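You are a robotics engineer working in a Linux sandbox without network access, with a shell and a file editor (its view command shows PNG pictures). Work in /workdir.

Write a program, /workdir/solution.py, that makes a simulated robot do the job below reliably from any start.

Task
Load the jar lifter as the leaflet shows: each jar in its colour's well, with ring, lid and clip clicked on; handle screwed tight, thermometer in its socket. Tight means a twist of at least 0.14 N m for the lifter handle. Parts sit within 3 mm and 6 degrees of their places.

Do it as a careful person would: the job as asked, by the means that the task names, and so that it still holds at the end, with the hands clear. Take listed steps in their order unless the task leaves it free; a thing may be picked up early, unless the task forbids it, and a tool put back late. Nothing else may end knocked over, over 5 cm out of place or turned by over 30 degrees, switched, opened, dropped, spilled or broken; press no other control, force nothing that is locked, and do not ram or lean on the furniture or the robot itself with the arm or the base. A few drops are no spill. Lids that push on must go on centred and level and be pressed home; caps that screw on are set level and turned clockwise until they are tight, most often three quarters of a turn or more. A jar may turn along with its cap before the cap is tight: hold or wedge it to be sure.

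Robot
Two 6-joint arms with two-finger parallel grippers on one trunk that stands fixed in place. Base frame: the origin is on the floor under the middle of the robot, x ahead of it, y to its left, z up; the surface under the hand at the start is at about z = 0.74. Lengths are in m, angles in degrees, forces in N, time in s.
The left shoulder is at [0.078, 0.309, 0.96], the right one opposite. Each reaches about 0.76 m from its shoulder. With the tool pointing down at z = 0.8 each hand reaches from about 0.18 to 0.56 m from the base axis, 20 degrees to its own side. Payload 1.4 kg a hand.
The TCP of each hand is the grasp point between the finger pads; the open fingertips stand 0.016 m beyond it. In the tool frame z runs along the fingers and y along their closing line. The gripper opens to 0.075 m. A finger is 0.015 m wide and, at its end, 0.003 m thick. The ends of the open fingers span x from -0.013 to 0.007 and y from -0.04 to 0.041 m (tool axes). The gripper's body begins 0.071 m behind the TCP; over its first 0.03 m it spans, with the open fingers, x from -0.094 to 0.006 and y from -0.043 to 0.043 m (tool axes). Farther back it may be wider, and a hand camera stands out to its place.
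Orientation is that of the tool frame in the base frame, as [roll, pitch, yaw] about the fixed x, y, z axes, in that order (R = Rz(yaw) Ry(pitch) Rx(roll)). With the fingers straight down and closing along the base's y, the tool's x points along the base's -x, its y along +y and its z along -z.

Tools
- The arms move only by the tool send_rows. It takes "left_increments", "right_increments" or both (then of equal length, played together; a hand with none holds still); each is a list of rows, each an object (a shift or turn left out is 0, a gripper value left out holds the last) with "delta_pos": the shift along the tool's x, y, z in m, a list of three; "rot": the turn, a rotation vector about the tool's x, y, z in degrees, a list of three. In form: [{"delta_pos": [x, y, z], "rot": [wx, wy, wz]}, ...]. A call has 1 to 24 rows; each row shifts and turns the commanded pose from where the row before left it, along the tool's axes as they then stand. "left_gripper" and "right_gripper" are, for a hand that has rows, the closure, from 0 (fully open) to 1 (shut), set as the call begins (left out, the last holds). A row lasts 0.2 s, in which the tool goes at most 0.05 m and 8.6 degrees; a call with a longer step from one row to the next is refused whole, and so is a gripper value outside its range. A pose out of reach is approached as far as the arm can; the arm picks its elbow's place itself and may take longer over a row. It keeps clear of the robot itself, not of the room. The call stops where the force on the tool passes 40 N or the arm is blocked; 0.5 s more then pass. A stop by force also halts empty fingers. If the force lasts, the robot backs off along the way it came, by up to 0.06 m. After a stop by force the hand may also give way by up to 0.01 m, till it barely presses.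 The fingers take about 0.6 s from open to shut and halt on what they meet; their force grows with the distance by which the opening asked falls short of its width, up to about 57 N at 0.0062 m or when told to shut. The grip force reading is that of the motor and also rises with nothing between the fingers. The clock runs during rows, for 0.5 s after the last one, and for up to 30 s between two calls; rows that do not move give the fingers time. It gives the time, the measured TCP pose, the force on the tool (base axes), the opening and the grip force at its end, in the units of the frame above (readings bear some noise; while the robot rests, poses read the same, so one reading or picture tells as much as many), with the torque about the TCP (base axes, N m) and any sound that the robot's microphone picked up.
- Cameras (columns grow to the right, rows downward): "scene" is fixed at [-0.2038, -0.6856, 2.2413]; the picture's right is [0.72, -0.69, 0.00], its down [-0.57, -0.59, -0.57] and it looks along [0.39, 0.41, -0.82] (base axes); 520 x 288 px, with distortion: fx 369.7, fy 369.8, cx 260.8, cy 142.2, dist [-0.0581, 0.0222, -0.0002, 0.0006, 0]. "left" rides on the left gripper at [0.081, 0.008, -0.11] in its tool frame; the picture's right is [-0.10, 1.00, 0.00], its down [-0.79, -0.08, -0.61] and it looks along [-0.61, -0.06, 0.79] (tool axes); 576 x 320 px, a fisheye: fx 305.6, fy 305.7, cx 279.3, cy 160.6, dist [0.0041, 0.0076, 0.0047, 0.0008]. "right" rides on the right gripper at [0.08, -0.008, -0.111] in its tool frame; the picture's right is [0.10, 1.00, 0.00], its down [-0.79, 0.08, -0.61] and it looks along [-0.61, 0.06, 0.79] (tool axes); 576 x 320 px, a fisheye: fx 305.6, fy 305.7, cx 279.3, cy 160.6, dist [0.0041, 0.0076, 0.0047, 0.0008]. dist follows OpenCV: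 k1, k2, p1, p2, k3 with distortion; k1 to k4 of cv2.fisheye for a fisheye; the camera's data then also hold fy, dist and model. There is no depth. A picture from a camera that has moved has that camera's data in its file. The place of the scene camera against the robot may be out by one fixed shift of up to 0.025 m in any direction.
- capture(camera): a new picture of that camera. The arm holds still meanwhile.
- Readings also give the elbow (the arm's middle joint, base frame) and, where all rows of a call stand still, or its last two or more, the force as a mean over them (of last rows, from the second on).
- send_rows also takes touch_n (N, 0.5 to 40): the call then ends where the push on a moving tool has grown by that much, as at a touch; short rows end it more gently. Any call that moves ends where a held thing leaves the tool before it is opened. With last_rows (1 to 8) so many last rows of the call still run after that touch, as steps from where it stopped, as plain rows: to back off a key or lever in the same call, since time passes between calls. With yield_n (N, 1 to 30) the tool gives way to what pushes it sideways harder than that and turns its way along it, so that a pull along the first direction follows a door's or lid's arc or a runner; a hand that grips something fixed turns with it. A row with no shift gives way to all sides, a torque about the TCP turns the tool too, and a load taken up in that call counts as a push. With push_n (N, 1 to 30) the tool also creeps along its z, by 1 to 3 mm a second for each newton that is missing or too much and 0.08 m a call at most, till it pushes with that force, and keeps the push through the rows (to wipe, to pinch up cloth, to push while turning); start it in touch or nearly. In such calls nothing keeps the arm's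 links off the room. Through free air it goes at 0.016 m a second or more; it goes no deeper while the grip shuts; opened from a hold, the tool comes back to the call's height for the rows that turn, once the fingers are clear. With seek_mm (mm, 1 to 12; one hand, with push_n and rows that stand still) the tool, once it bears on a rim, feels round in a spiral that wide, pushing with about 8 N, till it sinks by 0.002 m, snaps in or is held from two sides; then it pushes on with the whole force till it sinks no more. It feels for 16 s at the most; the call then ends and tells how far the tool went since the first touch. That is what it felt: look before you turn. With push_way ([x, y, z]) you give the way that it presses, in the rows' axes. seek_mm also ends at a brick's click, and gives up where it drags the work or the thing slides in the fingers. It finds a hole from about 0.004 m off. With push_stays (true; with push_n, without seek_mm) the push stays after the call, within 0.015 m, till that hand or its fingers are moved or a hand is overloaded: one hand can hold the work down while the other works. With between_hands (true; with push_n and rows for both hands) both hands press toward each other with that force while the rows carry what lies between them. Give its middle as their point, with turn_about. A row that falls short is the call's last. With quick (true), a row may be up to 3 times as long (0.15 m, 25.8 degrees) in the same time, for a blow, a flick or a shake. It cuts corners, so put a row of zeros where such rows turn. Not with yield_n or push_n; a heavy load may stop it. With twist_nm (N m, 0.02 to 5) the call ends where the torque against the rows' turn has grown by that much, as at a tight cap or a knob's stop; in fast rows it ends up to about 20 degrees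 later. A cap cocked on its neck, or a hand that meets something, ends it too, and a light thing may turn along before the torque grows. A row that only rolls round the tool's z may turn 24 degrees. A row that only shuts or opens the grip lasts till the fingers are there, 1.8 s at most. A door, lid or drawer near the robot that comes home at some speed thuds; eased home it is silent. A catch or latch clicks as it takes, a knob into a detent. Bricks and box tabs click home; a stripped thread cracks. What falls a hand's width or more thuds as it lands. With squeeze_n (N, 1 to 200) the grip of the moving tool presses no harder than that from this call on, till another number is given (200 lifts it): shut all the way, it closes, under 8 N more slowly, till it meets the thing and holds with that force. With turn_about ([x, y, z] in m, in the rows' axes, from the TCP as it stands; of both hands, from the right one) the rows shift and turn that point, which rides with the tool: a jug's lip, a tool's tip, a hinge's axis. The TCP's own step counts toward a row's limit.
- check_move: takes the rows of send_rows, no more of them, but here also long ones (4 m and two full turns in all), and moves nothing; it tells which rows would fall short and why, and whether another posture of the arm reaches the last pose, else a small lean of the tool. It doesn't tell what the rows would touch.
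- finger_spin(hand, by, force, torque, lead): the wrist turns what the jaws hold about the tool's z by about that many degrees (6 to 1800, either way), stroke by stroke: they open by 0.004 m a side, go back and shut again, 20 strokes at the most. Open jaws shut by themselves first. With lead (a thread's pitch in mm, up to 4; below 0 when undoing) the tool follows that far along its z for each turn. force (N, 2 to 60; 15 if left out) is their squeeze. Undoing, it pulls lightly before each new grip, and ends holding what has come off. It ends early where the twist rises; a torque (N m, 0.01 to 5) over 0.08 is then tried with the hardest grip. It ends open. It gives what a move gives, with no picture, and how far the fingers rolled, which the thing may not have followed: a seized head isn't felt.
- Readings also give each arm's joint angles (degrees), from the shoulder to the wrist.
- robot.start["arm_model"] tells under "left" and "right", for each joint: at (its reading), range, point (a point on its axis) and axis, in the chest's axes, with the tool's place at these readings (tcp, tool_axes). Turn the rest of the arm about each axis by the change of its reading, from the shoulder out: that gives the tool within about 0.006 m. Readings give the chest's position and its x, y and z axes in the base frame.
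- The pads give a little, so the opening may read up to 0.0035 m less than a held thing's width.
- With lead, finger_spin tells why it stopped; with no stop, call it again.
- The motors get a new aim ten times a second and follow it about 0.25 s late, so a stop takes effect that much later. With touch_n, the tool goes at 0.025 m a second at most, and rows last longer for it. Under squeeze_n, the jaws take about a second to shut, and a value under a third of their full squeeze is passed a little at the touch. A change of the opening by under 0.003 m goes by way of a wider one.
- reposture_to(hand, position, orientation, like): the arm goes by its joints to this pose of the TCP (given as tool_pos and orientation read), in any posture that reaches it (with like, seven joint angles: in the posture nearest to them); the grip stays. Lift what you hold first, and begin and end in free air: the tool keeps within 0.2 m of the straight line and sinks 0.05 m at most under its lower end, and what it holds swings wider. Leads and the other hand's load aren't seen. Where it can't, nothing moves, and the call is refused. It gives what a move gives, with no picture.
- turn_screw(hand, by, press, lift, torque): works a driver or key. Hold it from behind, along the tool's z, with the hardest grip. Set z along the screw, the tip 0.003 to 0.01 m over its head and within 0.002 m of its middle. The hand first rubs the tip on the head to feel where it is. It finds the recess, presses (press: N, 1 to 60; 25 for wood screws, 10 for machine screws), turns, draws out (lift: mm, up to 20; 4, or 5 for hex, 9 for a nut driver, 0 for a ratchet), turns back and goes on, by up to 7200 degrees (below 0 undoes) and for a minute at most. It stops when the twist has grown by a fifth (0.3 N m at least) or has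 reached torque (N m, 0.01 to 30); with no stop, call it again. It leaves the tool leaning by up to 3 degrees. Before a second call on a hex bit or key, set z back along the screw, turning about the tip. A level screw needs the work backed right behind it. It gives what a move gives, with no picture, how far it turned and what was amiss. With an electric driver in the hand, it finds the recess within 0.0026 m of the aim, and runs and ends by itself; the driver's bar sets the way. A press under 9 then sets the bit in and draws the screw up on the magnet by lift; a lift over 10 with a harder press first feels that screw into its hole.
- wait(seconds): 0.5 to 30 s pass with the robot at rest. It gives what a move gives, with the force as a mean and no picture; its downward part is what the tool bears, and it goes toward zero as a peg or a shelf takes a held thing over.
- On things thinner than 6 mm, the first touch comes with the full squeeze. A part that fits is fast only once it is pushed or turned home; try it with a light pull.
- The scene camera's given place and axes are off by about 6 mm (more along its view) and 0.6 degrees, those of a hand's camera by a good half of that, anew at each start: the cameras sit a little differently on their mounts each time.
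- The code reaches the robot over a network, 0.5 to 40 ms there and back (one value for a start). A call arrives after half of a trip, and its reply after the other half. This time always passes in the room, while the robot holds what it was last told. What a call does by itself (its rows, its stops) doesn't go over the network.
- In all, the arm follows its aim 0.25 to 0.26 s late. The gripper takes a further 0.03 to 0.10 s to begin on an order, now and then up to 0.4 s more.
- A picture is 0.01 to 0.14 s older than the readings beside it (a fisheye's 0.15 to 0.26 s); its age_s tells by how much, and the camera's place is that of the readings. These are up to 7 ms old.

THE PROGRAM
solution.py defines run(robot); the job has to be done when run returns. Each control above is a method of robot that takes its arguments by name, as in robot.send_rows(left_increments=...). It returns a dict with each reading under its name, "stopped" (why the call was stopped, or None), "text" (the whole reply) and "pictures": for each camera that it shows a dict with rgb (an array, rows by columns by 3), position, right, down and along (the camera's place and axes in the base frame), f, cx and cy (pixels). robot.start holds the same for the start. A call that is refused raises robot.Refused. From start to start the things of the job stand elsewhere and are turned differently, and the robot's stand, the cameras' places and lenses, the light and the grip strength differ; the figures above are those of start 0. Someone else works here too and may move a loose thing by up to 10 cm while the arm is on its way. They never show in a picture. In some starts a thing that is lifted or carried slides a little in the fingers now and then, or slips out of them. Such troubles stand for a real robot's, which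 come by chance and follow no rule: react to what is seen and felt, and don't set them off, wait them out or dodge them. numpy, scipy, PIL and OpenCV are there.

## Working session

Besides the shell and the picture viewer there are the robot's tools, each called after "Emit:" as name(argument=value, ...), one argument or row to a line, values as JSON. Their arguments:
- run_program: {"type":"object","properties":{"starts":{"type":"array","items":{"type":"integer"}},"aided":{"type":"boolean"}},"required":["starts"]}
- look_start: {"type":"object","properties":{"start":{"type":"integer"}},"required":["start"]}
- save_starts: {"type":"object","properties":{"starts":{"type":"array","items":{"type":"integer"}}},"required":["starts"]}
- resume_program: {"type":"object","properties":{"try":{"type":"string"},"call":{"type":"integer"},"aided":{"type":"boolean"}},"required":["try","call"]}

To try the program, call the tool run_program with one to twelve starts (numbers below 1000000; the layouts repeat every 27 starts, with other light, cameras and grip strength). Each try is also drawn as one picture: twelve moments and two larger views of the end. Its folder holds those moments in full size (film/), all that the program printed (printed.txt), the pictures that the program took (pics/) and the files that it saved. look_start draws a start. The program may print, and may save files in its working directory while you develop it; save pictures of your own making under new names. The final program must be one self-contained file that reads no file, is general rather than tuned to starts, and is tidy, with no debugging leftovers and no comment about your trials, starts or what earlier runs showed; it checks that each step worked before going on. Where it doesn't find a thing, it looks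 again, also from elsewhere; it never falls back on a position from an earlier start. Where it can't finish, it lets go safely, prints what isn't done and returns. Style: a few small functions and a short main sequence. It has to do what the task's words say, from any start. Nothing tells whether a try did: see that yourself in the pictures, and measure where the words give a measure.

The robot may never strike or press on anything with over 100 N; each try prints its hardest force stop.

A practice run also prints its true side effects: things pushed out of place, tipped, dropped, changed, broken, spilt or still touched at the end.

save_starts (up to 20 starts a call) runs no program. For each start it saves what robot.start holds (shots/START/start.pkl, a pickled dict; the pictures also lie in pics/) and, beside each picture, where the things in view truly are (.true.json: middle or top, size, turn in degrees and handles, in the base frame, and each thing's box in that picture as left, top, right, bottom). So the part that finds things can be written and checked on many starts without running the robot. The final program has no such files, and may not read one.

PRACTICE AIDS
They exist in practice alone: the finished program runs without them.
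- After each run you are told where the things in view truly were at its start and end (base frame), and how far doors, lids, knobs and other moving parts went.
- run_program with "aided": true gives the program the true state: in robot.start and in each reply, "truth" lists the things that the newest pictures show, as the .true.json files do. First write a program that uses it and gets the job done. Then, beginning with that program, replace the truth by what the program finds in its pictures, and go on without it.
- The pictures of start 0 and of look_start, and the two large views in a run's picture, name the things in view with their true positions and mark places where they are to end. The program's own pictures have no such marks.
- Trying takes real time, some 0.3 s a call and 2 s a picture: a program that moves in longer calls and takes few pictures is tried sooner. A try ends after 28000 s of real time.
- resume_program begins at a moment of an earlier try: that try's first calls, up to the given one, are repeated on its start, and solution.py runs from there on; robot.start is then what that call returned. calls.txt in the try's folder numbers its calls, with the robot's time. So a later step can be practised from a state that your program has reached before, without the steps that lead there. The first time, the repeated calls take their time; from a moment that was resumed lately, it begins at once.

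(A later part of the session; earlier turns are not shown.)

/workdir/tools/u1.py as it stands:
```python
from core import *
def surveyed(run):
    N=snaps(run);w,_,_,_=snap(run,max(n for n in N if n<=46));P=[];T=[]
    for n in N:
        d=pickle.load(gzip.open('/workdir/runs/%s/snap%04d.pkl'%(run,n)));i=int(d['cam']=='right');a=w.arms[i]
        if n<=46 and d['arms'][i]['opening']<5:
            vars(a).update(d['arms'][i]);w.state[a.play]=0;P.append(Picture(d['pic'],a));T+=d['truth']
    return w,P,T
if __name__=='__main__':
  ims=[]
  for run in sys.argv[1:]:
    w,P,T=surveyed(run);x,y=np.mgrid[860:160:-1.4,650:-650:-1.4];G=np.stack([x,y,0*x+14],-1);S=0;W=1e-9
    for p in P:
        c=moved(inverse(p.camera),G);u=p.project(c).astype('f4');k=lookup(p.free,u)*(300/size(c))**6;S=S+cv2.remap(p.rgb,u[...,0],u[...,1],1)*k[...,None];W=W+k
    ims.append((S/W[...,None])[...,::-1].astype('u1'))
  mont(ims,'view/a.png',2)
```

```bash
cd /workdir && cat src/g_find.py src/h_plan.py src/i_look.py src/j_skills.py
```

```text
# -------------------------------------------------------------------------------- finding things

CELL = 4
TABLE_SPAN = np.array([(140, -720), (920, 720)])


class Finder:
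    """Finds things on a part of the table, from the paints that some pictures show at each height."""

    def __init__(self, world, pictures, span=TABLE_SPAN):
        self.world, self.pictures, self.rays = world, pictures, {}
        self.x, self.y = np.meshgrid(*(np.arange(*ends, CELL) for ends in np.transpose(span)), indexing="ij")

    def unexplained(self, picture, sought):
        share = picture.free.astype(np.float32)
        for thing in self.world.things:
            for solid in thing.solids if thing.kind in STOCK and not thing.rides_on(sought) else ():
                share *= 1 - picture.cover(thing.pose(), [solid]) * picture.paint(solid.paint)
        return share

    def layer(self, paint, level):
        """How well each cell at a height shows a paint, mostly as the nearest cameras see it."""
        if level not in self.rays:
            cells = np.dstack([self.x, self.y, np.full(self.x.shape, level * CELL)])
            self.rays[level] = [(np.int16(p.pixels(cells) + 0.5), np.float32(500 / size(cells - spot(p.camera))) ** 4)
                                for p in self.pictures]
        weights = [near * lookup(share, pixels) for share, (pixels, near) in zip(self.shares, self.rays[level])]
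        fits = [lookup(p.paint(paint), pixels) for p, (pixels, _) in zip(self.pictures, self.rays[level])]
        layer = np.sum(np.multiply(weights, fits), 0) / (np.sum(weights, 0) + 0.1)
        if paint == "steel":  # wide grey areas are paper
            layer *= 1 - cv2.dilate(np.uint8(blurred(self.layer("grey", level), 6) > 0.62), np.ones((9, 9)))
        return layer

    def guesses(self, thing):
        """Poses where a thing's paints show on it and not beside it, the likeliest first."""
        yaws = turn("z", np.arange(0, TURNS.get(thing.kind, 1), 5 if thing.extent > 70 else 12))
        rests = shift(z=[20, 0]) if thing.kind == "ring" else yaws @ LYING.get(thing.kind, np.eye(4))
        self.shares, layer = [self.unexplained(p, thing) for p in self.pictures], functools.cache(self.layer)
        rng, scores = np.random.default_rng(0), np.zeros((len(rests), *self.x.shape), np.float32)
        painted = [solid for solid in thing.solids if solid.paint in PAINTS]
        for solid in painted:
            top = solid.skin[solid.gap(solid.skin + rests[0, 2, :3]) > 0.3]
            around = rng.choice(top, 400) + rng.normal(0, [12, 12, 0], (400, 3)) @ rests[0, :3, :3]
            points = np.vstack([top[np.arange(24) * len(top) // 24], around[thing.gap(around) > 8][:24]])
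            for score, cells in zip(scores, (moved(rests, points) / CELL).round().astype(int)):
                fits = [np.roll(layer(solid.paint, k), (-i, -j), (0, 1)) for i, j, k in cells]
                score += np.log(np.clip(sum(fits[:24]) / 24 - sum(fits[24:]) / 28, 0.02, 1)) / len(painted)
        while scores.max() > np.log(0.06):
            n, i, j = np.unravel_index(scores.argmax(), scores.shape)
            yield shift(self.x[i, j], self.y[i, j]) @ rests[n]
            alike = size(step_between(rests[n], rests) / [1, 1, 10, 1, 1, 30]) < 1
            scores[alike[:, None, None] & (np.hypot(self.x - self.x[i, j], self.y - self.y[i, j]) < 25)] = -9

    def check(self, thing):
        """Match a thing in the pictures that show it best, and tell how well it fits."""
        skin, fits, weights = moved(thing.pose(), thing.skin), [0], [0.03]
        views = [(lookup(p.free, p.pixels(skin)).mean() ** 2 * 400 / size(skin - spot(p.camera)).mean(), p) for p in self.pictures]
        for worth, picture in sorted(views, key=lambda view: -view[0])[:3]:
            self.world.fade(picture.hand.play, PLAY, 0)
            match = Match(picture, thing)
            fits, weights = fits + [match.merit], weights + [worth * match.seen**2]
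            if match.merit > 0.42:
                match.accept()
            elif match.seen > 0.8:
                break
        skin = moved(thing.pose(), thing.skin)
        gaps = self.world.gaps(skin, [t for t in self.world.things if t.rides_on(thing)], -5)
        return np.average(fits, weights=weights) * (np.mean(gaps < 2) < 0.5 and skin[:, 0].mean() > TABLE_SPAN[0, 0])

    def find(self, thing, doubt=5):
        """Put a thing where it fits best, its known place first; False, with nothing changed, if it fits nowhere."""
        world, best, most = self.world, None, 0.52
        before = world.state, world.cov, dict(vars(thing))
        for n, pose in zip(range(20), itertools.chain([thing.pose()] * (thing in world.things), self.guesses(thing))):
            merit = self.check(thing.lay(pose, doubt + thing.extent / 25))
            if merit > most:
                best, most = (world.state, world.cov, dict(vars(thing))), merit
            world.state, world.cov, thing.__dict__ = *before[:2], dict(before[2])
            if most > 0.58 + 0.15 / (1 + n):
                break
        self.note = most
        if best:
            world.state, world.cov, thing.__dict__ = best
            world.things += [thing] * (thing not in world.things)
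        return bool(best)

# ------------------------------------------------------------------------------------- planning

# Where a part can be gripped: height, width, depth beyond the TCP, the lowest height for the fingertips, spin.
HOLDS = {
    **{jar: [(58, 56, 4, 0, 0)] for jar in JARS},
    "ring": [(2.5, 56, 13, -1, 0)],
    "lid": [(8, 53, 11, 2.5, 0)],
    "clip": [(33, 15, 12, 27.5, 0), (33, 20, 12, 27.5, 90)],
    "handle": [(132, 32, 6, 0, 0), (95, 14, 11, 0, 0), (65, 14, 11, 0, 0), (35, 14, 12, 0, 0)],
    "thermometer": [(120, 38, 6, 0, 0), (90, 6, 12, 0, 0), (60, 6, 12, 0, 0)],
}
SPARE = 13  # the fingers open so much wider than what they grip


class Hold:
    """Tool poses, in a part's frame, that grip one place on it: by spin about the part's axis, and by lean."""

    def __init__(self, kind, height, width, depth, floor, spin):
        leans = np.arange(-140, 141, 7.0) if kind in LYING else np.arange(-10, 61, 5.0)
        tools = shift(z=height) @ turn("z", spin) @ turn("y", -leans) @ DOWN @ shift(2, 0, -depth)
        tools = shift(z=(floor - moved(tools, probes(0)[:8])[..., 2].min(1)).clip(0)) @ tools
        points = moved(tools, probes(width + 2))
        fits = np.min([solid.gap(points).min(1) for solid in SHAPES[kind]], 0) > 0
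        self.width, self.leans = width, leans[fits]
        self.spins = turn("z", np.arange(0, 360, 180 if kind == "clip" else 10))
        self.tools = self.spins[:, None] @ tools[fits]
        self.carrying = np.abs(self.leans) * 0 + (width < 15) / 2 if kind in LYING else (self.leans / 40) ** 2
        self.fitting = (self.leans / 50) ** 2 + (self.leans < -10) + (np.inf if width < 15 else spin / 300)


@functools.cache
def holds(kind):
    return [Hold(kind, *row) for row in HOLDS[kind]]


Grasp = collections.namedtuple("Grasp", "cost arm hold tool")


def cheapest(options):
    return min(options, key=lambda option: option[0])


def backed(tool):
    """A pose from which the camera has the gripped place in full view."""
    return shift(z=30) @ tool @ shift(z=-45)


def efforts(arm, hold, pose, prior, skip):
    """What each tool pose of a hold costs, with its approach, for a part at this pose; on top of a prior cost."""
    tools, skip = pose @ hold.tools, (arm.other.body, *skip)
    cost = prior + (tools[..., 2, 1] / 0.3) ** 2
    cost[np.abs(tools[..., 2, 1]) > 0.55] = np.inf
    for stage in (tools, shift(z=35) @ tools, backed(tools)):
        able = np.isfinite(cost)
        cost[able] += arm.strain(stage[able], hold.width + SPARE, skip) / 2
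    return cost


def leans_at(part, pose, purpose, skip):
    """For each arm and hold, what each lean costs for a part at this pose."""
    return {(arm, hold): efforts(arm, hold, pose, getattr(hold, purpose), skip).min(0)
            for arm in part.world.arms for hold in holds(part.kind)}


def best_grasp(pose, leans, skip):
    """The cheapest grasp of a part at this pose, given what each lean costs at the other end of the trip."""
    costs = {(arm, hold): efforts(arm, hold, pose, prior, skip) for (arm, hold), prior in leans.items()}
    return cheapest(Grasp(cost.min(), arm, hold, hold.tools.reshape(-1, 4, 4)[cost.argmin()])
                    for (arm, hold), cost in costs.items())


def free_places(part, count):
    """Poses for a part on free stretches of the table."""
    x, y, yaw = part.world.random.uniform([280, -450, 0], [620, 450, 360], (1000, 3)).T
    poses = shift(x, y) @ turn("z", yaw) @ LYING.get(part.kind, np.eye(4))
    room = part.world.gaps(moved(poses, thinned(part.skin, 15)), (part,), floor=-99).min(1)
    return poses[room > 35][:count]


class Seat:
    """The place of a part on its base; entry is how far above it the two begin to overlap."""

    def __init__(self, name, kind, base, place, entry):
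        self.name, self.kind, self.base, self.place, self.entry = name, kind, base, place, entry

    def pose(self):
        return self.base.pose() @ self.place

    def error(self, part):
        """How far a part is from the seat: sideways, upward, and in tilt."""
        off = inverse(self.pose()) @ part.pose()
        return np.array([size(off[:2, 3]), off[2, 3], angle(size(off[:2, 2]), off[2, 2])])


# --------------------------------------------------------------------------------- looking round

# Where the left hand goes to see its half of the table: x, y, z, yaw, tilt.
LOOKOUTS = np.array([(400, 70, 220, -15, 8), (250, 140, 250, -20, -3), (220, 380, 250, 15, -3),
                     (400, 440, 240, 20, 3), (470, 250, 220, -5, 10)])


def overview(world, stray):
    """Pictures of the whole table, from the lookouts or from places some way off them."""
    for arm in world.arms:
        for x, y, z, yaw, tilt in LOOKOUTS + stray * world.random.uniform([0, -50, 0, -20, 0], [50, 50, 20, 20, 12], (5, 5)):
            tool = shift(x, y * arm.sign, z) @ turn("z", yaw * arm.sign) @ turn("y", -tilt) @ DOWN
            if np.isfinite(arm.strain(tool[None], 75, berth=10)):
                arm.travel(tool, 0)
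                yield arm.picture()
        arm.travel(arm.home)


def survey(world):
    """Find everything that stands on the table; look again from elsewhere while something is missing."""
    sought = [thing for thing in world.stock if thing.base is world]
    for stray in (0.3, 1, 1):
        finder = Finder(world, list(overview(world, stray)))
        for thing in list(sought):
            if finder.find(thing):
                sought.remove(thing)
            elif thing in world.things and thing is not world.lifter:
                world.things.remove(thing)
        if not sought:
            return


def circle_lifter(arm, views):
    """View the lifter from these distances, yaws and tilts."""
    lifter = arm.world.lifter
    for n, (distance, yaw, tilt) in enumerate(views):
        away = spot(lifter.pose()) - SHOULDER[arm.side]
        tilts = tilt + np.clip((size(away[:2]) - 470) / 4, 0, 30) + np.arange(0, 30, 5)
        tools = shift(*spot(lifter.pose()) + [0, 0, 30]) @ turn("z", angle(away[1], away[0]) + yaw) @ turn("y", -tilts) @ DOWN @ shift(z=-distance)
        arm.travel(tools[np.isfinite(arm.strain(tools, 75)).argmax()], 75 * (n % 2))
        picture = arm.picture()
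        arm.fit_fingers(picture)
        if not sight(picture, lifter):
            raise Setback("the lifter is not where it was")


def calibrate(world):
    """Find the lifter and learn both arms' errors on it; the last view shows that it has stayed put."""
    for arm in world.arms:
        arm.travel(arm.home)
    found = (p for p in overview(world, 0.3) if Finder(world, [p]).find(world.lifter, 25))
    picture = next(found, None)
    if not picture:
        raise Setback("the lifter is nowhere to be seen")
    first = next(arm for arm in world.arms if arm.side == picture.hand.side)
    views = [(170, 0, 10), (130, 40, 8), (130, -40, 8), (130, 0, 30), (190, -15, -8), (100, 0, 3)]
    for arm, count in ((first, 6), (first.other, 6), (first, 1)):
        circle_lifter(arm, views[:count])
        arm.travel(arm.home)


def watch(arm, *things):
    """Look at these things, and see that they and their neighbours are where they should be."""
    picture, world = arm.picture(), arm.world
    near = [t for t in world.loose() if t not in things and size(spot(t.pose()) - spot(arm.pose())) < 200]
    for thing in (*things, *near):
        if sight(picture, thing) is False and thing.base is world:
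            before = thing.pose()
            found = Finder(world, [picture], spot(before)[:2] + [[-260], [260]]).find(thing)
            if not found and thing in things or size(moved(thing.pose() - before, thing.skin)).max() > 12:
                raise Setback(f"the {thing.kind} is not where it was")


def viewpoints(arm, points, things):
    """Free tool poses whose cameras see the first of some points, and the share of them all that each sees."""
    arm.grip(0)
    picture, away = arm.picture(), points[0] - SHOULDER[arm.side]
    yaw, tilt, aside, ahead, far = arm.world.random.uniform([-80, -10, -38, 15, 170], [80, 50, 38, 35, 380], (1500, 5)).T
    in_view = spot(arm.lens) + spot(turn("y", -ahead) @ turn("x", aside) @ shift(z=far))
    tools = shift(*points[0]) @ turn("z", angle(away[1], away[0]) + yaw) @ turn("y", -tilt) @ DOWN @ shift(*-in_view.T)
    tools = tools[arm.strain(tools, 0, berth=15) < 1][:300]
    seen = lookup(picture.free, picture.project(moved(inverse(tools @ arm.lens), points)))
    screens = [t for t in arm.world.things if t not in (arm.body, *things) and size(spot(t.pose()) - points[0]) < 300]
    seen &= np.reshape([arm.world.unhidden(points, eye, screens) for eye in spot(tools @ arm.lens)], seen.shape) > 0
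    if not seen[:, 0].any():
        raise Setback(f"the {arm.side} hand finds no place to look from")
    return tools[seen[:, 0]], seen[seen[:, 0]].mean(1)


def observe(arm, foot, things):
    """Look at a rod that stands over its seat from two places that are far apart."""
    tools, shares = viewpoints(arm, foot + np.vstack([between([0, 0, 0], [0, 0, 100], 10), 50 * circle(1, 1) - [0, 0, 8]]), things)
    rays = spot(tools @ arm.lens) - foot
    squares = size(rays)[:, None, None] ** 2
    worth = (np.eye(3) * squares - rays[:, None] * rays[..., None]) * (300 * shares[:, None, None] / squares) ** 2
    doubt = np.trace(inverse(worth[:, None] + worth + np.eye(3) / 100)[..., :2, :2], 0, 2, 3)
    for n in np.unravel_index(doubt.argmin(), doubt.shape):
        arm.travel(tools[n])
        arm.look(*things)


# --------------------------------------------------------------------------------------- handling


def pick(part, grasp):
    arm, width = grasp.arm, grasp.hold.width
    arm.other.travel(arm.other.home)
    arm.travel(backed(part.pose() @ grasp.tool), width + SPARE)
    watch(arm, part)
    arm.glide(shift(z=20 if part.extent < 45 else 33) @ part.pose() @ grasp.tool)
    watch(arm, part)
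    arm.glide(part.pose() @ grasp.tool, 4)
    arm.settle(part.pose() @ grasp.tool, [1.3, 1.3, 0.8, 2, 2, 3], tries=5)
    arm.look(part)
    arm.grip(0, 20 if part.kind == "ring" else 200)
    if abs(arm.opening + 1 - width) > 3.5:
        raise Setback(f"the fingers missed the {part.kind}")
    centring = shift(y=-(inverse(arm.pose()) @ part.pose() @ grasp.tool)[1, 3])
    arm.held = part.put(arm, arm.pose() @ centring @ inverse(arm.pose()) @ part.pose(), [1.5, 0.4, 1.5, 1.5, 3, 1.5], arm.pose())
    arm.glide(shift(z=45) @ arm.pose(), 5)
    arm.look(part)


def spun(arm, pose, rise):
    """The spin about its axis at which the held part is easiest to bring to a pose from above."""
    spins = holds(arm.held.kind)[0].spins
    tools = shift(z=[0, rise / 2, rise])[:, None] @ pose @ spins @ inverse(arm.grasp())
    cost = arm.strain(tools, arm.opening + 9, (arm.held, arm.other.body), -3).sum(0) + (tools[0, :, 2, 1] / 0.3) ** 2
    if not np.isfinite(cost.min()):
        raise Setback(f"the {arm.held.kind} sits badly in the hand")
    return spins[cost.argmin()]


def release(arm, base, pose, spread):
    arm.send([arm.joints + arm.droop])
    arm.grip(min(75, arm.opening + 11))
    part, arm.held = arm.held.put(base, pose, spread), None
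    arm.glide(shift(z=40) @ arm.pose(), 5)
    return part


def put_down(arm, pose):
    pose = pose @ spun(arm, pose, 35)
    tool = pose @ inverse(arm.grasp())
    arm.travel(shift(z=35) @ tool)
    watch(arm, arm.held)
    arm.glide(shift(z=-1) @ pose @ inverse(arm.grasp()), 3, free=False)
    part = release(arm, arm.world, shift(*spot(arm.held.pose() - pose)[:2]) @ pose, 1)
    arm.glide(backed(tool))
    watch(arm, part.lay(part.pose(), 5))


def halfway(part, to_seat):
    """The best grasp and place for setting a part down where it can be taken to its seat."""
    from_table, options = leans_at(part, part.pose(), "carrying", [part]), [(np.inf, None, None)]
    for pose in free_places(part, 120) if any(np.isfinite(cost).any() for cost in from_table.values()) else ():
        onward = best_grasp(pose, to_seat, [part]).cost
        if onward < cheapest(options)[0]:
            there = {key: efforts(*key, pose, 0 * cost + key[1].carrying, [part]).min(0) for key, cost in from_table.items()}
            grasp = best_grasp(part.pose(), there, [part])
            options.append((onward + grasp.cost / 3, grasp, pose))
    return cheapest(options)
```

```bash
cd /workdir && cat exp/dev.py exp/common.py exp/p4.py; cat tools/core.py tools/see.py tools/mock2.py; ls tools view runs
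```

```text
# ---- dev tail
import pickle, sys, traceback, copyreg, time, gzip
np.set_printoptions(precision=1,suppress=True,linewidth=200,floatmode='fixed',legacy='1.25')
FRUITS={k:v[0] for k,v in JARS.items()}
KIND={'jar lifter':'lifter','bottled plum jar':'plum jar','bottled apricot jar':'apricot jar','bottled gooseberry jar':'gooseberry jar','rubber ring':'ring','bottling lid':'lid','spring clip':'clip','lifter handle':'handle','bottling thermometer':'thermometer','ring board':'board','drilled block':'block'}
def true_pose(t):
    c=np.array(t['centre'])*1000-[0,0,TABLE];k=KIND[t['name']]
    return shift(*c)@turn('z',t['yaw'])@turn('x',t['tilt'] if k in('handle','thermometer') and t['tilt']>60 else 0)@shift(z=-t['size'][2]*500)
def objects(w): return [w]+w.arms+[a.body for a in w.arms]+[a.fingers for a in w.arms]+w.things[:1]+w.stock
def freeze(w):
    O=objects(w);ids={id(o):i for i,o in enumerate(O)}
    A=[{k:(ids.get(id(v)) if k=='held' else v) for k,v in vars(a).items() if k not in('robot','world','body','fingers','reply')} for a in w.arms]
    T=[{k:(ids.get(id(v),0) if k=='base' else v) for k,v in vars(t).items() if k not in('world','solids','skin')} for t in O[3:]]
    return dict(state=w.state,cov=w.cov,arms=A,all=T,known=[ids[id(t)] for t in w.things],rng=w.random.bit_generator.state)
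def unfreeze(d,robot):
    w=World();A=[Arm(robot,w,s) for s in SHOULDER];O=objects(w)
    for a,v in zip(A,d['arms']): vars(a).update(v);a.held=O[v['held']] if v['held'] else None;a.body.solids=gripper(round(a.opening))
    for t,v in zip(O[3:],d['all']): vars(t).update(v);t.base=O[v['base']]
    w.state,w.cov,w.things=d['state'],d['cov'],[O[i] for i in d['known']];w.random.bit_generator.state=d['rng'];return w
def nm(a):
    if isinstance(a,Thing): return a.kind+('%d'%(a.world.stock.index(a)%3) if a.kind in('ring','lid','clip') else '')
    if isinstance(a,Hand): return a.side[0].upper()
    if isinstance(a,Picture): return 'pic'+nm(a.hand)
    if isinstance(a,Grasp): return '<%s w%d lean%.0f c%.1f>'%(nm(a.arm),a.hold.width,angle(-a.tool[2,0],-a.tool[2,2]),a.cost)
    if isinstance(a,Seat): return '['+a.name+']'
    if isinstance(a,np.ndarray): return str(spot(a).round().astype(int)) if a.shape==(4,4) else str(a) if a.size<9 else '..'
    if isinstance(a,(list,tuple)): return '('+' '.join(map(nm,a))+')' if len(a)<6 else '..'
    return '%.2f'%a if isinstance(a,float) else str(a) if isinstance(a,(int,str,bool,np.bool_,type(None))) else ''
def traced(f):
    def g(*a,**k):
        say('>',f.__name__,*map(nm,a))
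        try: r=f(*a,**k)
        except Setback as e:
            if not hasattr(e,'told'): e.told=1;say('SETBACK',f.__name__,e)
            raise
        if r is not None: say('<',f.__name__,nm(r))
        return r
    return g
def instrument():
    G=globals()
    for n in 'calibrate survey pick put_down observe align insert screw rake recover halfway release lower inspect peck stroke clear_way'.split():
        if n in G: G[n]=traced(G[n])
    find,sight0,init=Finder.find,sight,Match.__init__;last=[0]
    def init2(s,*a): init(s,*a);last[0]=s
    def find2(s,t,*a): r=find(s,t,*a);say('find',nm(t),r,'%.2f'%last[0].merit if last[0] else '',terr(t,SPY.all[-200:]) if r else '');return r
    def sight2(p,t):
        b=t.pose();r=sight0(p,t);m=last[0]
        if m.seen>.1: say(' see',nm(p.hand),nm(t),r,'m%.2f c%.2f s%.2f z%.1f'%(m.merit,m.colour,m.seen,size(m.z)),step_between(b,t.pose())[:5],terr(t))
        return r
    Finder.find,G['sight'],Match.__init__=find2,sight2,init2
class Spy:
    def __init__(s,robot):
        global SPY;SPY=s;s.r=robot;s.start=robot.start;s.Refused=robot.Refused;s.n=0;s.truth=robot.start.get('truth',[]);s.all=list(s.truth);s.w=None;s.t=0;s.log=[]
    def __getattr__(s,name):
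        def call(**kw):
            r=getattr(s.r,name)(**kw);s.n+=1;s.t=r.get('time',s.t)
            if name=='capture':
                s.truth=r.get('truth') or [];s.all+=s.truth
                if s.w: pickle.dump(dict(freeze(s.w),cam=kw['camera'],pic=r['pictures'][kw['camera']],truth=s.truth),gzip.open('snap%04d.pkl'%s.n,'wb',1))
            else:
                s.log.append((s.n,kw,{k:v for k,v in r.items() if k not in('pictures','truth')}))
                odd=[l for l in r['text'].split('\n') if 'out of reach' in l or not l.startswith(('left','right','chest','time'))]
                if odd or r['stopped']: say('  !!',r['stopped'],odd)
            return r
        return call
def say(*a): print('[%d]'%SPY.n,' '.join(' '.join('%.2f'%x if isinstance(x,float) else str(x) for x in a).split(' ')).replace('True','T').replace('False','F').replace('   ',' ').replace('  ',' ').replace('  ',' ').replace('[ ','['),file=open('log.txt','a'))
def terr(th,truth=None):
    T=[t for t in (truth or SPY.truth) if KIND.get(t['name'])==th.kind]
    if not T: return nm(th.pose())
    c=spot(th.pose()@shift(z=T[0]['size'][2]*500));t=min(T,key=lambda t:size(np.array(t['centre'])*1000-[0,0,TABLE]-c));p=np.array(t['centre'])*1000-[0,0,TABLE]
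    return 'err%s at%s t%s/%.1f y%.0f'%(c-p,p.round().astype(int),t['tilt'],np.degrees(np.arccos(min(1,th.pose()[2,2]))),t['yaw'])
def from_truth(w,spread=2.):
    TT=[]
    for t in SPY.all[::-1]:
        if t['name'] in KIND and not any(o['name']==t['name'] and np.allclose(o['centre'],t['centre'],atol=0.02) for o in TT): TT.append(t)
    for t in TT:
        k=KIND[t['name']];rod=k in('handle','thermometer');P=true_pose(t)
        if any(o.kind==k and size(spot(o.pose())-spot(P))<20 for o in w.things): continue
        w.things.append(Thing(w,k).put(w,P,[.3,.3,.05,.02,.02,.4] if k=='lifter' else [spread,spread,1,1,1,1] if rod else [spread,spread,.1,.05,.05,1.5 if k in('clip','block','board') else .01],P@shift(z=100*rod)))
def run(robot):
    instrument()
    try: main(Spy(robot))
    except Exception as e: say(traceback.format_exc()[-700:]);print(repr(e))
    pickle.dump(SPY.log,open('log.pkl','wb'));say('cpu',time.process_time())
def rel(part,seat): 
    e=step_between(seat,part.pose());return e
def start(robot):
    for _ in range(4):
        w=World();robot.w=w;A=[Arm(robot,w,s) for s in SHOULDER]
        try: calibrate(w);break
        except Setback as e: say('SETBACK',e)
    survey(w);return w
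def ft(a): return np.array(a.reply.get(a.side+'_mean force',a.reply[a.side+'_force'])),np.array(a.reply[a.side+'_torque'])*100
def fetch(w,seat):
    for _ in range(6):
      try:
        part=w.loose([seat.kind])[0];to_seat=leans_at(part,seat.pose(),'fitting',[part]);g=best_grasp(part.pose(),to_seat,[part]);say('direct',nm(g))
        c,g1,pose=halfway(part,to_seat) if g.cost>2 else (np.inf,0,0)
        if c+.8<g.cost: pick(part,g1);put_down(g1.arm,pose)
        elif np.isfinite(g.cost): pick(part,g);return g.arm
        else: return None
      except Setback as e:
        for a in w.arms:
            if a.held: a.held.put(w,a.held.pose(),1);w.things.remove(a.held);a.held=None
            a.glide(shift(z=30)@a.pose());a.travel(a.home)
        survey(w)
def main(robot):
    w=start(robot);pickle.dump([(t.kind,t.pose()) for t in w.loose()],open('lay.pkl','wb'));L=w.lifter
    for seat in Seat('handle','handle',L,shift(z=25.2),10),Seat('thermometer','thermometer',L,shift(*SOCKET,25),17):
        a=fetch(w,seat)
        if not a: continue
        part=a.held;o=a.other;spin=spun(a,seat.pose(),seat.entry+25);S=lambda up=0:seat.pose()@spin@shift(z=up);tool=lambda up:S(up)@inverse(a.grasp());T=[L,part];E=seat.entry
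        a.travel(tool(E+25));a.glide(tool(E+10),4);w.fade(part.slots,[1,.1,1,.3,2,.3]);a.look(*T)
        observe(o,spot(S(E)),T)
        for n in range(10):
            off=shift(*(1.3*circle(1,1)[3*n%8] if n>1 else (0,0)))
            for k in range(5):
                moves=a.settle(a.frames_at(a.dipped(a.joints_to(off@tool(E)),-5))[6],[.45,.45,3,2.5,2.5,8],a.grasp(),6)
                if k and not moves: break
                a.look(*T);o.look(*T);say('HOVER',moves,rel(part,S()))
            a.follow(a.dipped(a.joints,np.linspace(2,rel(part,S(E))[2]+6,6)),free=False);say('DOWN',spot(off)[:2],rel(part,S()),*ft(a));o.look(*T);say('DOWN seen',rel(part,S()))
            if rel(part,S())[2]<E-3: break
            if part.kind=='handle' and n%3==1:
                for ang in (15,30,45): a.glide(S(E-5)@turn('z',-ang)@inverse(a.grasp()),3,free=False);say('TURN',rel(part,S()),*ft(a))
                o.look(*T);a.glide(shift(z=8)@a.pose(),1,free=False);o.look(*T);say('PULL',rel(part,S()),*ft(a))
                if rel(part,S())[2]<E+1.5: break
            a.follow([a.dipped(a.joints,-8)])
        else: return
        if part.kind=='handle':
            for up in(0,-6): a.glide(tool(up),1,free=False);say('DOWN',up,rel(part,S()),*ft(a))
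        if part.kind=='thermometer':
            for up in(6,0,-6,-12,-18): a.glide(tool(up),1,free=False);say('DOWN',up,rel(part,S()),*ft(a))
            o.look(*T);say('seen',rel(part,S()))
        up=rel(part,S())[2];a.send([a.joints+a.droop]);a.grip(50);g=inverse(part.pose())@a.pose();a.held=None;part.put(L,part.pose(),[1,1,2,1,1,.01]);o.look(*T);say('RELEASED',rel(part,S()))
        if part.kind=='handle':
            for n in range(14):
                g0=S(up)@turn('z',25)@g;a.glide(g0,6);a.settle(g0,[1,1,2,2,2,4],tries=4);a.grip(0,12);out=[]
                for ang in range(10,-60,-15): a.glide(S(up-1)@turn('z',ang)@g,5,free=False);out.append(int(ft(a)[1][2]))
                say('STROKE',out,ft(a)[0],a.reply[a.side+'_finger_force']);a.send([a.joints+a.droop]);a.grip(50);o.look(*T);up=rel(part,S())[2];say('UP',up)
                if sorted(np.abs(out))[-3]>14: break
        a.glide(shift(z=40)@a.pose());o.travel(o.home);a.travel(a.home)
import glob,sys,os,pickle,time
os.environ['OMP_NUM_THREADS']=os.environ['OPENBLAS_NUM_THREADS']='1'
sys.path.insert(0,'/workdir/tools')
from mont import mont
for _f in sorted(glob.glob('/workdir/src/[a-y]_*.py')): exec(compile(open(_f).read(),_f,'exec'))
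cv2.setNumThreads(1)
np.set_printoptions(precision=2,suppress=True,linewidth=200)
exec(open('/workdir/exp/dev.py').read())
def draw(m,w=None,zoom=320,text=''):
    px=m.pixels(m.points)[0]
    if len(px)==0: return np.zeros((zoom,zoom,3),'u1')
    c=(px.min(0)+px.max(0))/2;w=w or max(np.ptp(px,axis=0).max()*1.15+10,40);s=zoom/w
    im=cv2.warpAffine(m.picture.data['rgb'][...,::-1].copy(),np.array([[-s,0,zoom/2+s*c[0]],[0,-s,zoom/2+s*c[1]]]),(zoom,zoom),flags=cv2.INTER_CUBIC)
    g=m.trust*np.exp(-m.miss**2/2) if hasattr(m,'miss') and len(m.miss)==len(px) else np.zeros(len(px))
    for p,k in zip(px,g): cv2.circle(im,tuple(np.round((zoom/2-s*(p-c))*16).astype(int)),14,(0,255,0) if k>.5 else (255,0,0),-1,cv2.LINE_AA,4)
    cv2.putText(im,'%s e%.2f c%.2f s%.2f z%.1f'%(text,m.edge,m.colour,m.seen,size(m.z)),(2,12),0,0.42,(0,255,255),1)
    return im

class Dummy:
    start=pickle.load(open('/workdir/shots/0/start.pkl','rb'))
def thaw(f):
    d=pickle.load(gzip.open(f))
    if 'all' in d: w=unfreeze(d,Dummy)
    else:
        w=World();A=[Arm(Dummy,w,s) for s in SHOULDER]
        for t in d['things']: t['kind']+=' jar'*(t['kind']+' jar' in JARS)
        w.things=w.things[1:]+[Thing(w,t['kind']) for t in d['things'][2:]];O=[w]+w.arms+w.things
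        for a,v in zip(A,d['arms']): vars(a).update(v);a.held=O[v['held']] if v['held'] else None;a.body.solids=gripper(round(a.opening))
        for t,v in zip(w.things,d['things']): vars(t).update(v);t.base=O[v['base']]
        w.state,w.cov=d['state'],d['cov'];w.lifter=next(t for t in w.things if t.kind=='lifter')
    a=w.arms[d['cam']=='right'];return w,a,Picture(d['pic'],a),d['truth']
def snap(run,n): return thaw('/workdir/runs/%s/snap%04d.pkl'%(run,n))
def snaps(run): return sorted(int(f[-8:-4]) for f in glob.glob('/workdir/runs/%s/snap*.pkl'%run))
# see.py RUN n:kind[,kind] ...   (n: alone = whole picture)  -> view/a.png
from core import *
ims=[];Z=int(os.environ.get('Z',330))
for arg in sys.argv[1:]:
    if ':' not in arg: run=arg;continue
    n,kinds=arg.split(':');n=str(min(k for k in snaps(run) if k>=int(n)));w,a,p,T=snap(run,int(n))
    if not kinds:
        im=cv2.resize(p.data['rgb'][::-1,::-1,::-1],(2*Z,Z),interpolation=cv2.INTER_CUBIC);cv2.putText(im,n,(2,12),0,0.42,(0,255,255),1);ims+=[im[:,:Z],im[:,Z:]];continue
    for k in kinds.split(','):
        th=min([t for t in w.things if t.kind==k or k=='jar' and t.kind in FRUITS],key=lambda t:size(spot(t.pose())-spot(a.pose()))+1e3*(t is a.body))
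        m=Match(p,th);ims.append(draw(m,zoom=Z,text=n));b=th.pose()
        if m.edge>.36: m.accept()
        print(n,'e%.2f c%.2f s%.2f'%(m.edge,m.colour,m.seen),terr(th,T),'moved',step_between(b,th.pose()))
mont(ims,'view/a.png',min(len(ims),1980//Z))
# logic test: layout known, vision always agrees, fingers stop on the part. mock2.py N
import os,sys;sys.path.insert(0,'/workdir/tools')
from mock import *
def build(n,d):
    m=Mock(n);os.system('rm -rf '+d);os.makedirs(d);os.chdir(d);g={};exec(compile(open('/workdir/solution.py').read(),'/workdir/solution.py','exec'),g)
    lay=pickle.load(open('/workdir/view/lay%d.pkl'%n,'rb'))
    def survey(w):
        if w.lifter in w.things: return
        for k,P in lay:
            t=next(t for t in w.stock if t.kind==k and t not in w.things);w.things.append(t.lay(P,1))
    g.update(calibrate=lambda w:None,survey=survey,sight=lambda p,t:True,freeze=lambda w:{})
    ins=g['instrument']
    def instrument(): ins();g['sight']=lambda p,t:True
    g['instrument']=instrument;rows=m.send_rows;m.width={}
    def send_rows(**kw):
        r=rows(**kw);w=g['SPY'].w
        for a in w.arms:
            if kw.get(a.side+'_gripper')==1:
                y=np.arange(-37,37,.5)
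                for z in (8,12,15):
                    p=g['moved'](a.pose(),np.c_[0*y-2,y,0*y+z]);r[a.side+'_opening']=max(r[a.side+'_opening'],*[(t.gap(g['moved'](np.linalg.inv(t.pose()),p))<0).sum()/2000 for t in w.things if t.kind in g['HOLDS']])
        return r
    m.send_rows=send_rows;return m,g
if __name__=='__main__':
    m,g=build(int(sys.argv[1]),'/tmp/mock'+sys.argv[1]);g['run'](m);print('mock',sys.argv[1],m.n,m.r['time'])
runs:
002_start1
004_start0
005_start0
006_start14
006_start2
006_start22
006_start5
007_start14
008_start14
008_start3
009_start1
009_start11
009_start15
009_start24
009_start6
009_start8
010_start2
010_start20
010_start7
010_start9
011_start2
011_start20
011_start7
012_start7
013_start19
013_start2
013_start7
014_start19
014_start2
014_start7
015_start0
015_start13
015_start9
016_start27
016_start31
016_start39
016_start40
016_start41
016_start42
016_start43
016_start44
016_start45
016_start48
016_start49
016_start53
017_start11
017_start21
017_start23
017_start25

tools:
core.py
crops.py
d3.py
dims.py
dims2.py
f1.py
f2.py
f3.py
f4.py
feas.py
fing.py
fing2.py
fing3.py
fing4.py
kin.py
kin2.py
lay.py
lif.py
mock.py
mock2.py
mont.py
par.sh
pics.py
pl.py
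plotlay.py
see.py
t1.py
t10.py
t11.py
t12.py
t13.py
t14.py
t2.py
t3.py
t4.py
t5.py
t6.py
t7.py
t8.py
t9.py
u1.py
u2.py
u3.py
u4.py
u5.py
vis.py

view:
a.png
b.png
cal.pkl
cal2.pkl
fits.pkl
kin.pkl
lay11.pkl
lay13.pkl
lay23.pkl
lay_a.png
lay_b.png
lif.pkl
mounts.pkl
r4.png
r5.png
tints.pkl
wood.pkl
```

```bash
cd /workdir && ./mk exp/p4.py && (timeout 250 python3 tools/mock2.py 23 & timeout 250 python3 tools/mock2.py 11; wait); tail -30 /tmp/mock23/log.txt; echo; tail -30 /tmp/mock11/log.txt; cat tools/mock.py; cat tools/f1.py; ls runs/017*/ | head -50
```

```text
mock 11 78 119.89999999999992
mock 23 43 89.99999999999999
[0] > <lambda> 
[0] > survey 
[0] direct <L w32 lean-126 cinf>
[0] > halfway handle 
[0] < halfway (inf None None)
[0] direct <R w38 lean42 c0.8>
[0] > pick thermometer <R w38 lean42 c0.8>
[14] > observe L [413.2 92.9 42.0] (lifter thermometer)
[27] HOVER 2 [1.0 1.3 22.2 -0.4 -0.3 0.9]
[28] DOWN [0.0 0.0] [-1.5 -1.8 10.9 -1.4 0.5 0.9] [0 0 0] [-1.0 0.0 -1.0]
[29] DOWN seen [-1.5 -1.8 10.9 -1.4 0.5 0.9]
[30] DOWN 6 [-1.2 1.1 6.0 0.0 0.0 0.2] [0 0 0] [-1.0 0.0 -1.0]
[31] DOWN 0 [-0.0 0.0 -0.0 0.0 0.0 0.0] [0 0 0] [-1.0 0.0 -1.0]
[32] DOWN -6 [1.2 -1.1 -6.0 -0.0 -0.0 -0.2] [0 0 0] [-1.0 0.0 -1.0]
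[33] DOWN -12 [1.4 -1.3 -12.0 -0.0 -0.0 -0.3] [0 0 0] [-1.0 0.0 -1.0]
[34] DOWN -18 [-0.0 -0.0 -18.0 -0.0 -0.0 -0.0] [0 0 0] [-1.0 0.0 -1.0]
[35] seen [-0.0 -0.0 -18.0 -0.0 -0.0 -0.0]
[38] RELEASED [-1.4 1.2 -18.0 0.0 0.0 0.3]
[43] cpu 6.72

[0] > <lambda> 
[0] > survey 
[0] direct <L w32 lean-126 cinf>
[0] > halfway handle 
[0] < halfway (inf None None)
[0] direct <R w38 lean-42 c1.9>
[0] > pick thermometer <R w38 lean-42 c1.9>
[14] > observe L [387.8 -9.0 42.0] (lifter thermometer)
[29] HOVER 6 [1.0 1.5 21.2 2.5 -1.5 -4.0]
[37] HOVER 6 [1.0 1.5 21.2 2.5 -1.5 -4.0]
[45] HOVER 6 [1.0 1.5 21.2 2.5 -1.5 -4.0]
[53] HOVER 6 [1.0 1.5 21.2 2.5 -1.5 -4.0]
[61] HOVER 6 [1.0 1.5 21.2 2.5 -1.5 -4.0]
[62] DOWN [0.0 0.0] [-1.0 -2.3 11.5 1.3 -0.9 -4.1] [0 0 0] [1.0 -1.0 3.0]
[63] DOWN seen [-1.0 -2.3 11.5 1.3 -0.9 -4.1]
[64] DOWN 6 [-1.2 0.3 6.0 -0.1 0.1 0.1] [0 0 0] [1.0 -1.0 3.0]
[65] DOWN 0 [-0.0 -0.0 0.0 -0.0 0.0 0.0] [0 0 0] [1.0 -1.0 3.0]
[66] DOWN -6 [0.8 -1.0 -6.0 -0.0 0.0 -0.1] [0 0 0] [1.0 -1.0 3.0]
[67] DOWN -12 [0.8 -1.0 -12.0 -0.0 0.0 -0.1] [0 0 0] [1.0 -1.0 3.0]
[68] DOWN -18 [-0.0 -0.0 -18.0 0.0 -0.0 0.0] [0 0 0] [1.0 -1.0 3.0]
[69] seen [-0.0 -0.0 -18.0 0.0 -0.0 0.0]
[72] RELEASED [-0.6 1.4 -18.0 0.1 -0.1 0.1]
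[78] cpu 6.44
# kinematic stand-in for the robot (with joint deadband): catches crashes and refused rows before a real run
import os;os.environ['OMP_NUM_THREADS']=os.environ['OPENBLAS_NUM_THREADS']='1'
import sys,pickle,numpy as np
from scipy.spatial.transform import Rotation as Ro
G={};exec(open('/workdir/src/a_geom.py').read(),G)
B=np.array([0.3, 0.75, 0.3, 0.4, 0.3, 0.3])
class Mock:
    class Refused(Exception): pass
    def __init__(s,n):
        sys.path.insert(0,'/workdir/tools');from lay import things
        s.start=pickle.load(open(f'/workdir/shots/{n}/start.pkl','rb'));s.start['truth']=things(n);s.r=dict(s.start,text='time');s.n=s.pics=0;s.r['left_mean force']=s.r['right_mean force']=[0,0,0];s.r['stopped']=s.start['stopped']=None;s.start.pop('time');s.cmd={};s.q={}
        for h in('left','right'):
            T=G['shift'](*np.array(s.r[h+'_tool_pos'])*1000-[0,0,740]);T[:3,:3]=Ro.from_euler('xyz',s.r[h+'_orientation'],degrees=True).as_matrix();s.cmd[h]=T;s.q[h]=G['joints_for'](h,T)
    def send_rows(s,**kw):
        s.r=dict(s.r);s.n+=1
        for h in('left','right'):
            rows=kw.get(h+'_increments')
            if rows is None: continue
            assert 1<=len(rows)<=24
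            TT=[]
            for r in rows:
                d,w=r.get('delta_pos',[0]*3),r.get('rot',[0]*3);assert np.linalg.norm(d)<=.05 and np.linalg.norm(w)<=8.6,r
                M=np.eye(4);M[:3,3]=np.array(d)*1000;M[:3,:3]=Ro.from_rotvec(w,degrees=True).as_matrix();s.cmd[h]=s.cmd[h]@M;TT.append(s.cmd[h])
            for a in G['joints_for'](h,np.array(TT)): s.q[h]=s.q[h].clip(a-B,a+B)
            T=G['frames'](h,s.q[h])[6]
            s.r[h+'_tool_pos']=list((T[:3,3]+[0,0,740])/1000);s.r[h+'_orientation']=list(Ro.from_matrix(T[:3,:3]).as_euler('xyz',degrees=True));s.r['time']+=.5+.2*len(rows)
            if h+'_gripper' in kw: assert 0<=kw[h+'_gripper']<=1;s.r[h+'_opening']=.075*(1-kw[h+'_gripper'])
        return s.r
    def capture(s,camera): s.n+=1;s.pics+=1;return dict(s.start,pictures={camera:dict(s.start['pictures'][camera],rgb=s.start['pictures'][camera]['rgb']*0+90)})
if __name__=='__main__':
    m=Mock(int(sys.argv[1]));os.system('rm -rf /tmp/mock');os.makedirs('/tmp/mock');os.chdir('/tmp/mock');g={};exec(compile(open('/workdir/solution.py').read(),'/workdir/solution.py','exec'),g);g['run'](m);print('mock ok',m.n,m.r['time'])
exec(open('/workdir/tools/core.py').read());exec(open('/workdir/tools/u1.py').read().split("if __name__")[0].replace('from core import *',''))
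from lay import things
KIND.update({'leaflet':'leaflet','stoneware cup':'cup','jam sugar box':'sugar'})
WANT=['ring','ring','ring','board','block',*JARS,'lid','lid','lid','handle','clip','clip','clip','thermometer']
def err(kind,pose,T):
    E=[size(spot(pose@shift(0,96*(kind=='leaflet'),t['size'][2]*500))-np.array(t['centre'])*1000+[0,0,TABLE]) for t in T if KIND.get(t['name'])==kind]
    return min(E or [-1])
if __name__=='__main__':
  for run in sys.argv[1:]:
    w,P,T=surveyed(run);T+=things(int(run.split('start')[1])%27);w.things=[t for t in w.things if t.kind in('shelf','lifter')];F=Finder(w,P);t0=time.time();out=[]
    for k in WANT:
        t=Thing(w,k);ok=F.find(t);e=err(k,t.pose(),T) if ok else 999
        if ok: w.things.append(t)
        if F.note<.63 or e>5: out.append('%s %.2f err%d'%(k,F.note,e))
    t1=time.time();pickle.dump([(t.kind,t.pose()) for t in w.things[1:]],open('view/lay%d.pkl'%(int(run.split('start')[1])%27),'wb'))
    for k in sorted(set(WANT)):
        t=Thing(w,k)
        if F.find(t) or F.note>.53: out.append('FALSE %s %.2f %s'%(k,F.note,spot(t.pose())))
    print(run,'%ds'%(t1-t0),' | '.join(out))
runs/017_start11/:
calls.txt
film
film.png
log.pkl
log.txt
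pics
printed.txt
snap0006.pkl
snap0008.pkl
snap0010.pkl
snap0012.pkl
snap0014.pkl
snap0016.pkl
snap0018.pkl
snap0023.pkl
snap0025.pkl
snap0027.pkl
snap0029.pkl
snap0031.pkl
snap0033.pkl
snap0038.pkl
snap0043.pkl
snap0045.pkl
snap0048.pkl
snap0050.pkl
snap0052.pkl
snap0057.pkl
snap0059.pkl
snap0062.pkl
snap0064.pkl
snap0066.pkl
snap0072.pkl
snap0074.pkl
snap0076.pkl
snap0079.pkl
snap0083.pkl
snap0086.pkl
snap0088.pkl
snap0090.pkl
snap0092.pkl
snap0094.pkl
snap0099.pkl
snap0104.pkl
snap0106.pkl
snap0108.pkl
snap0114.pkl
snap0119.pkl
snap0121.pkl
snap0123.pkl
```

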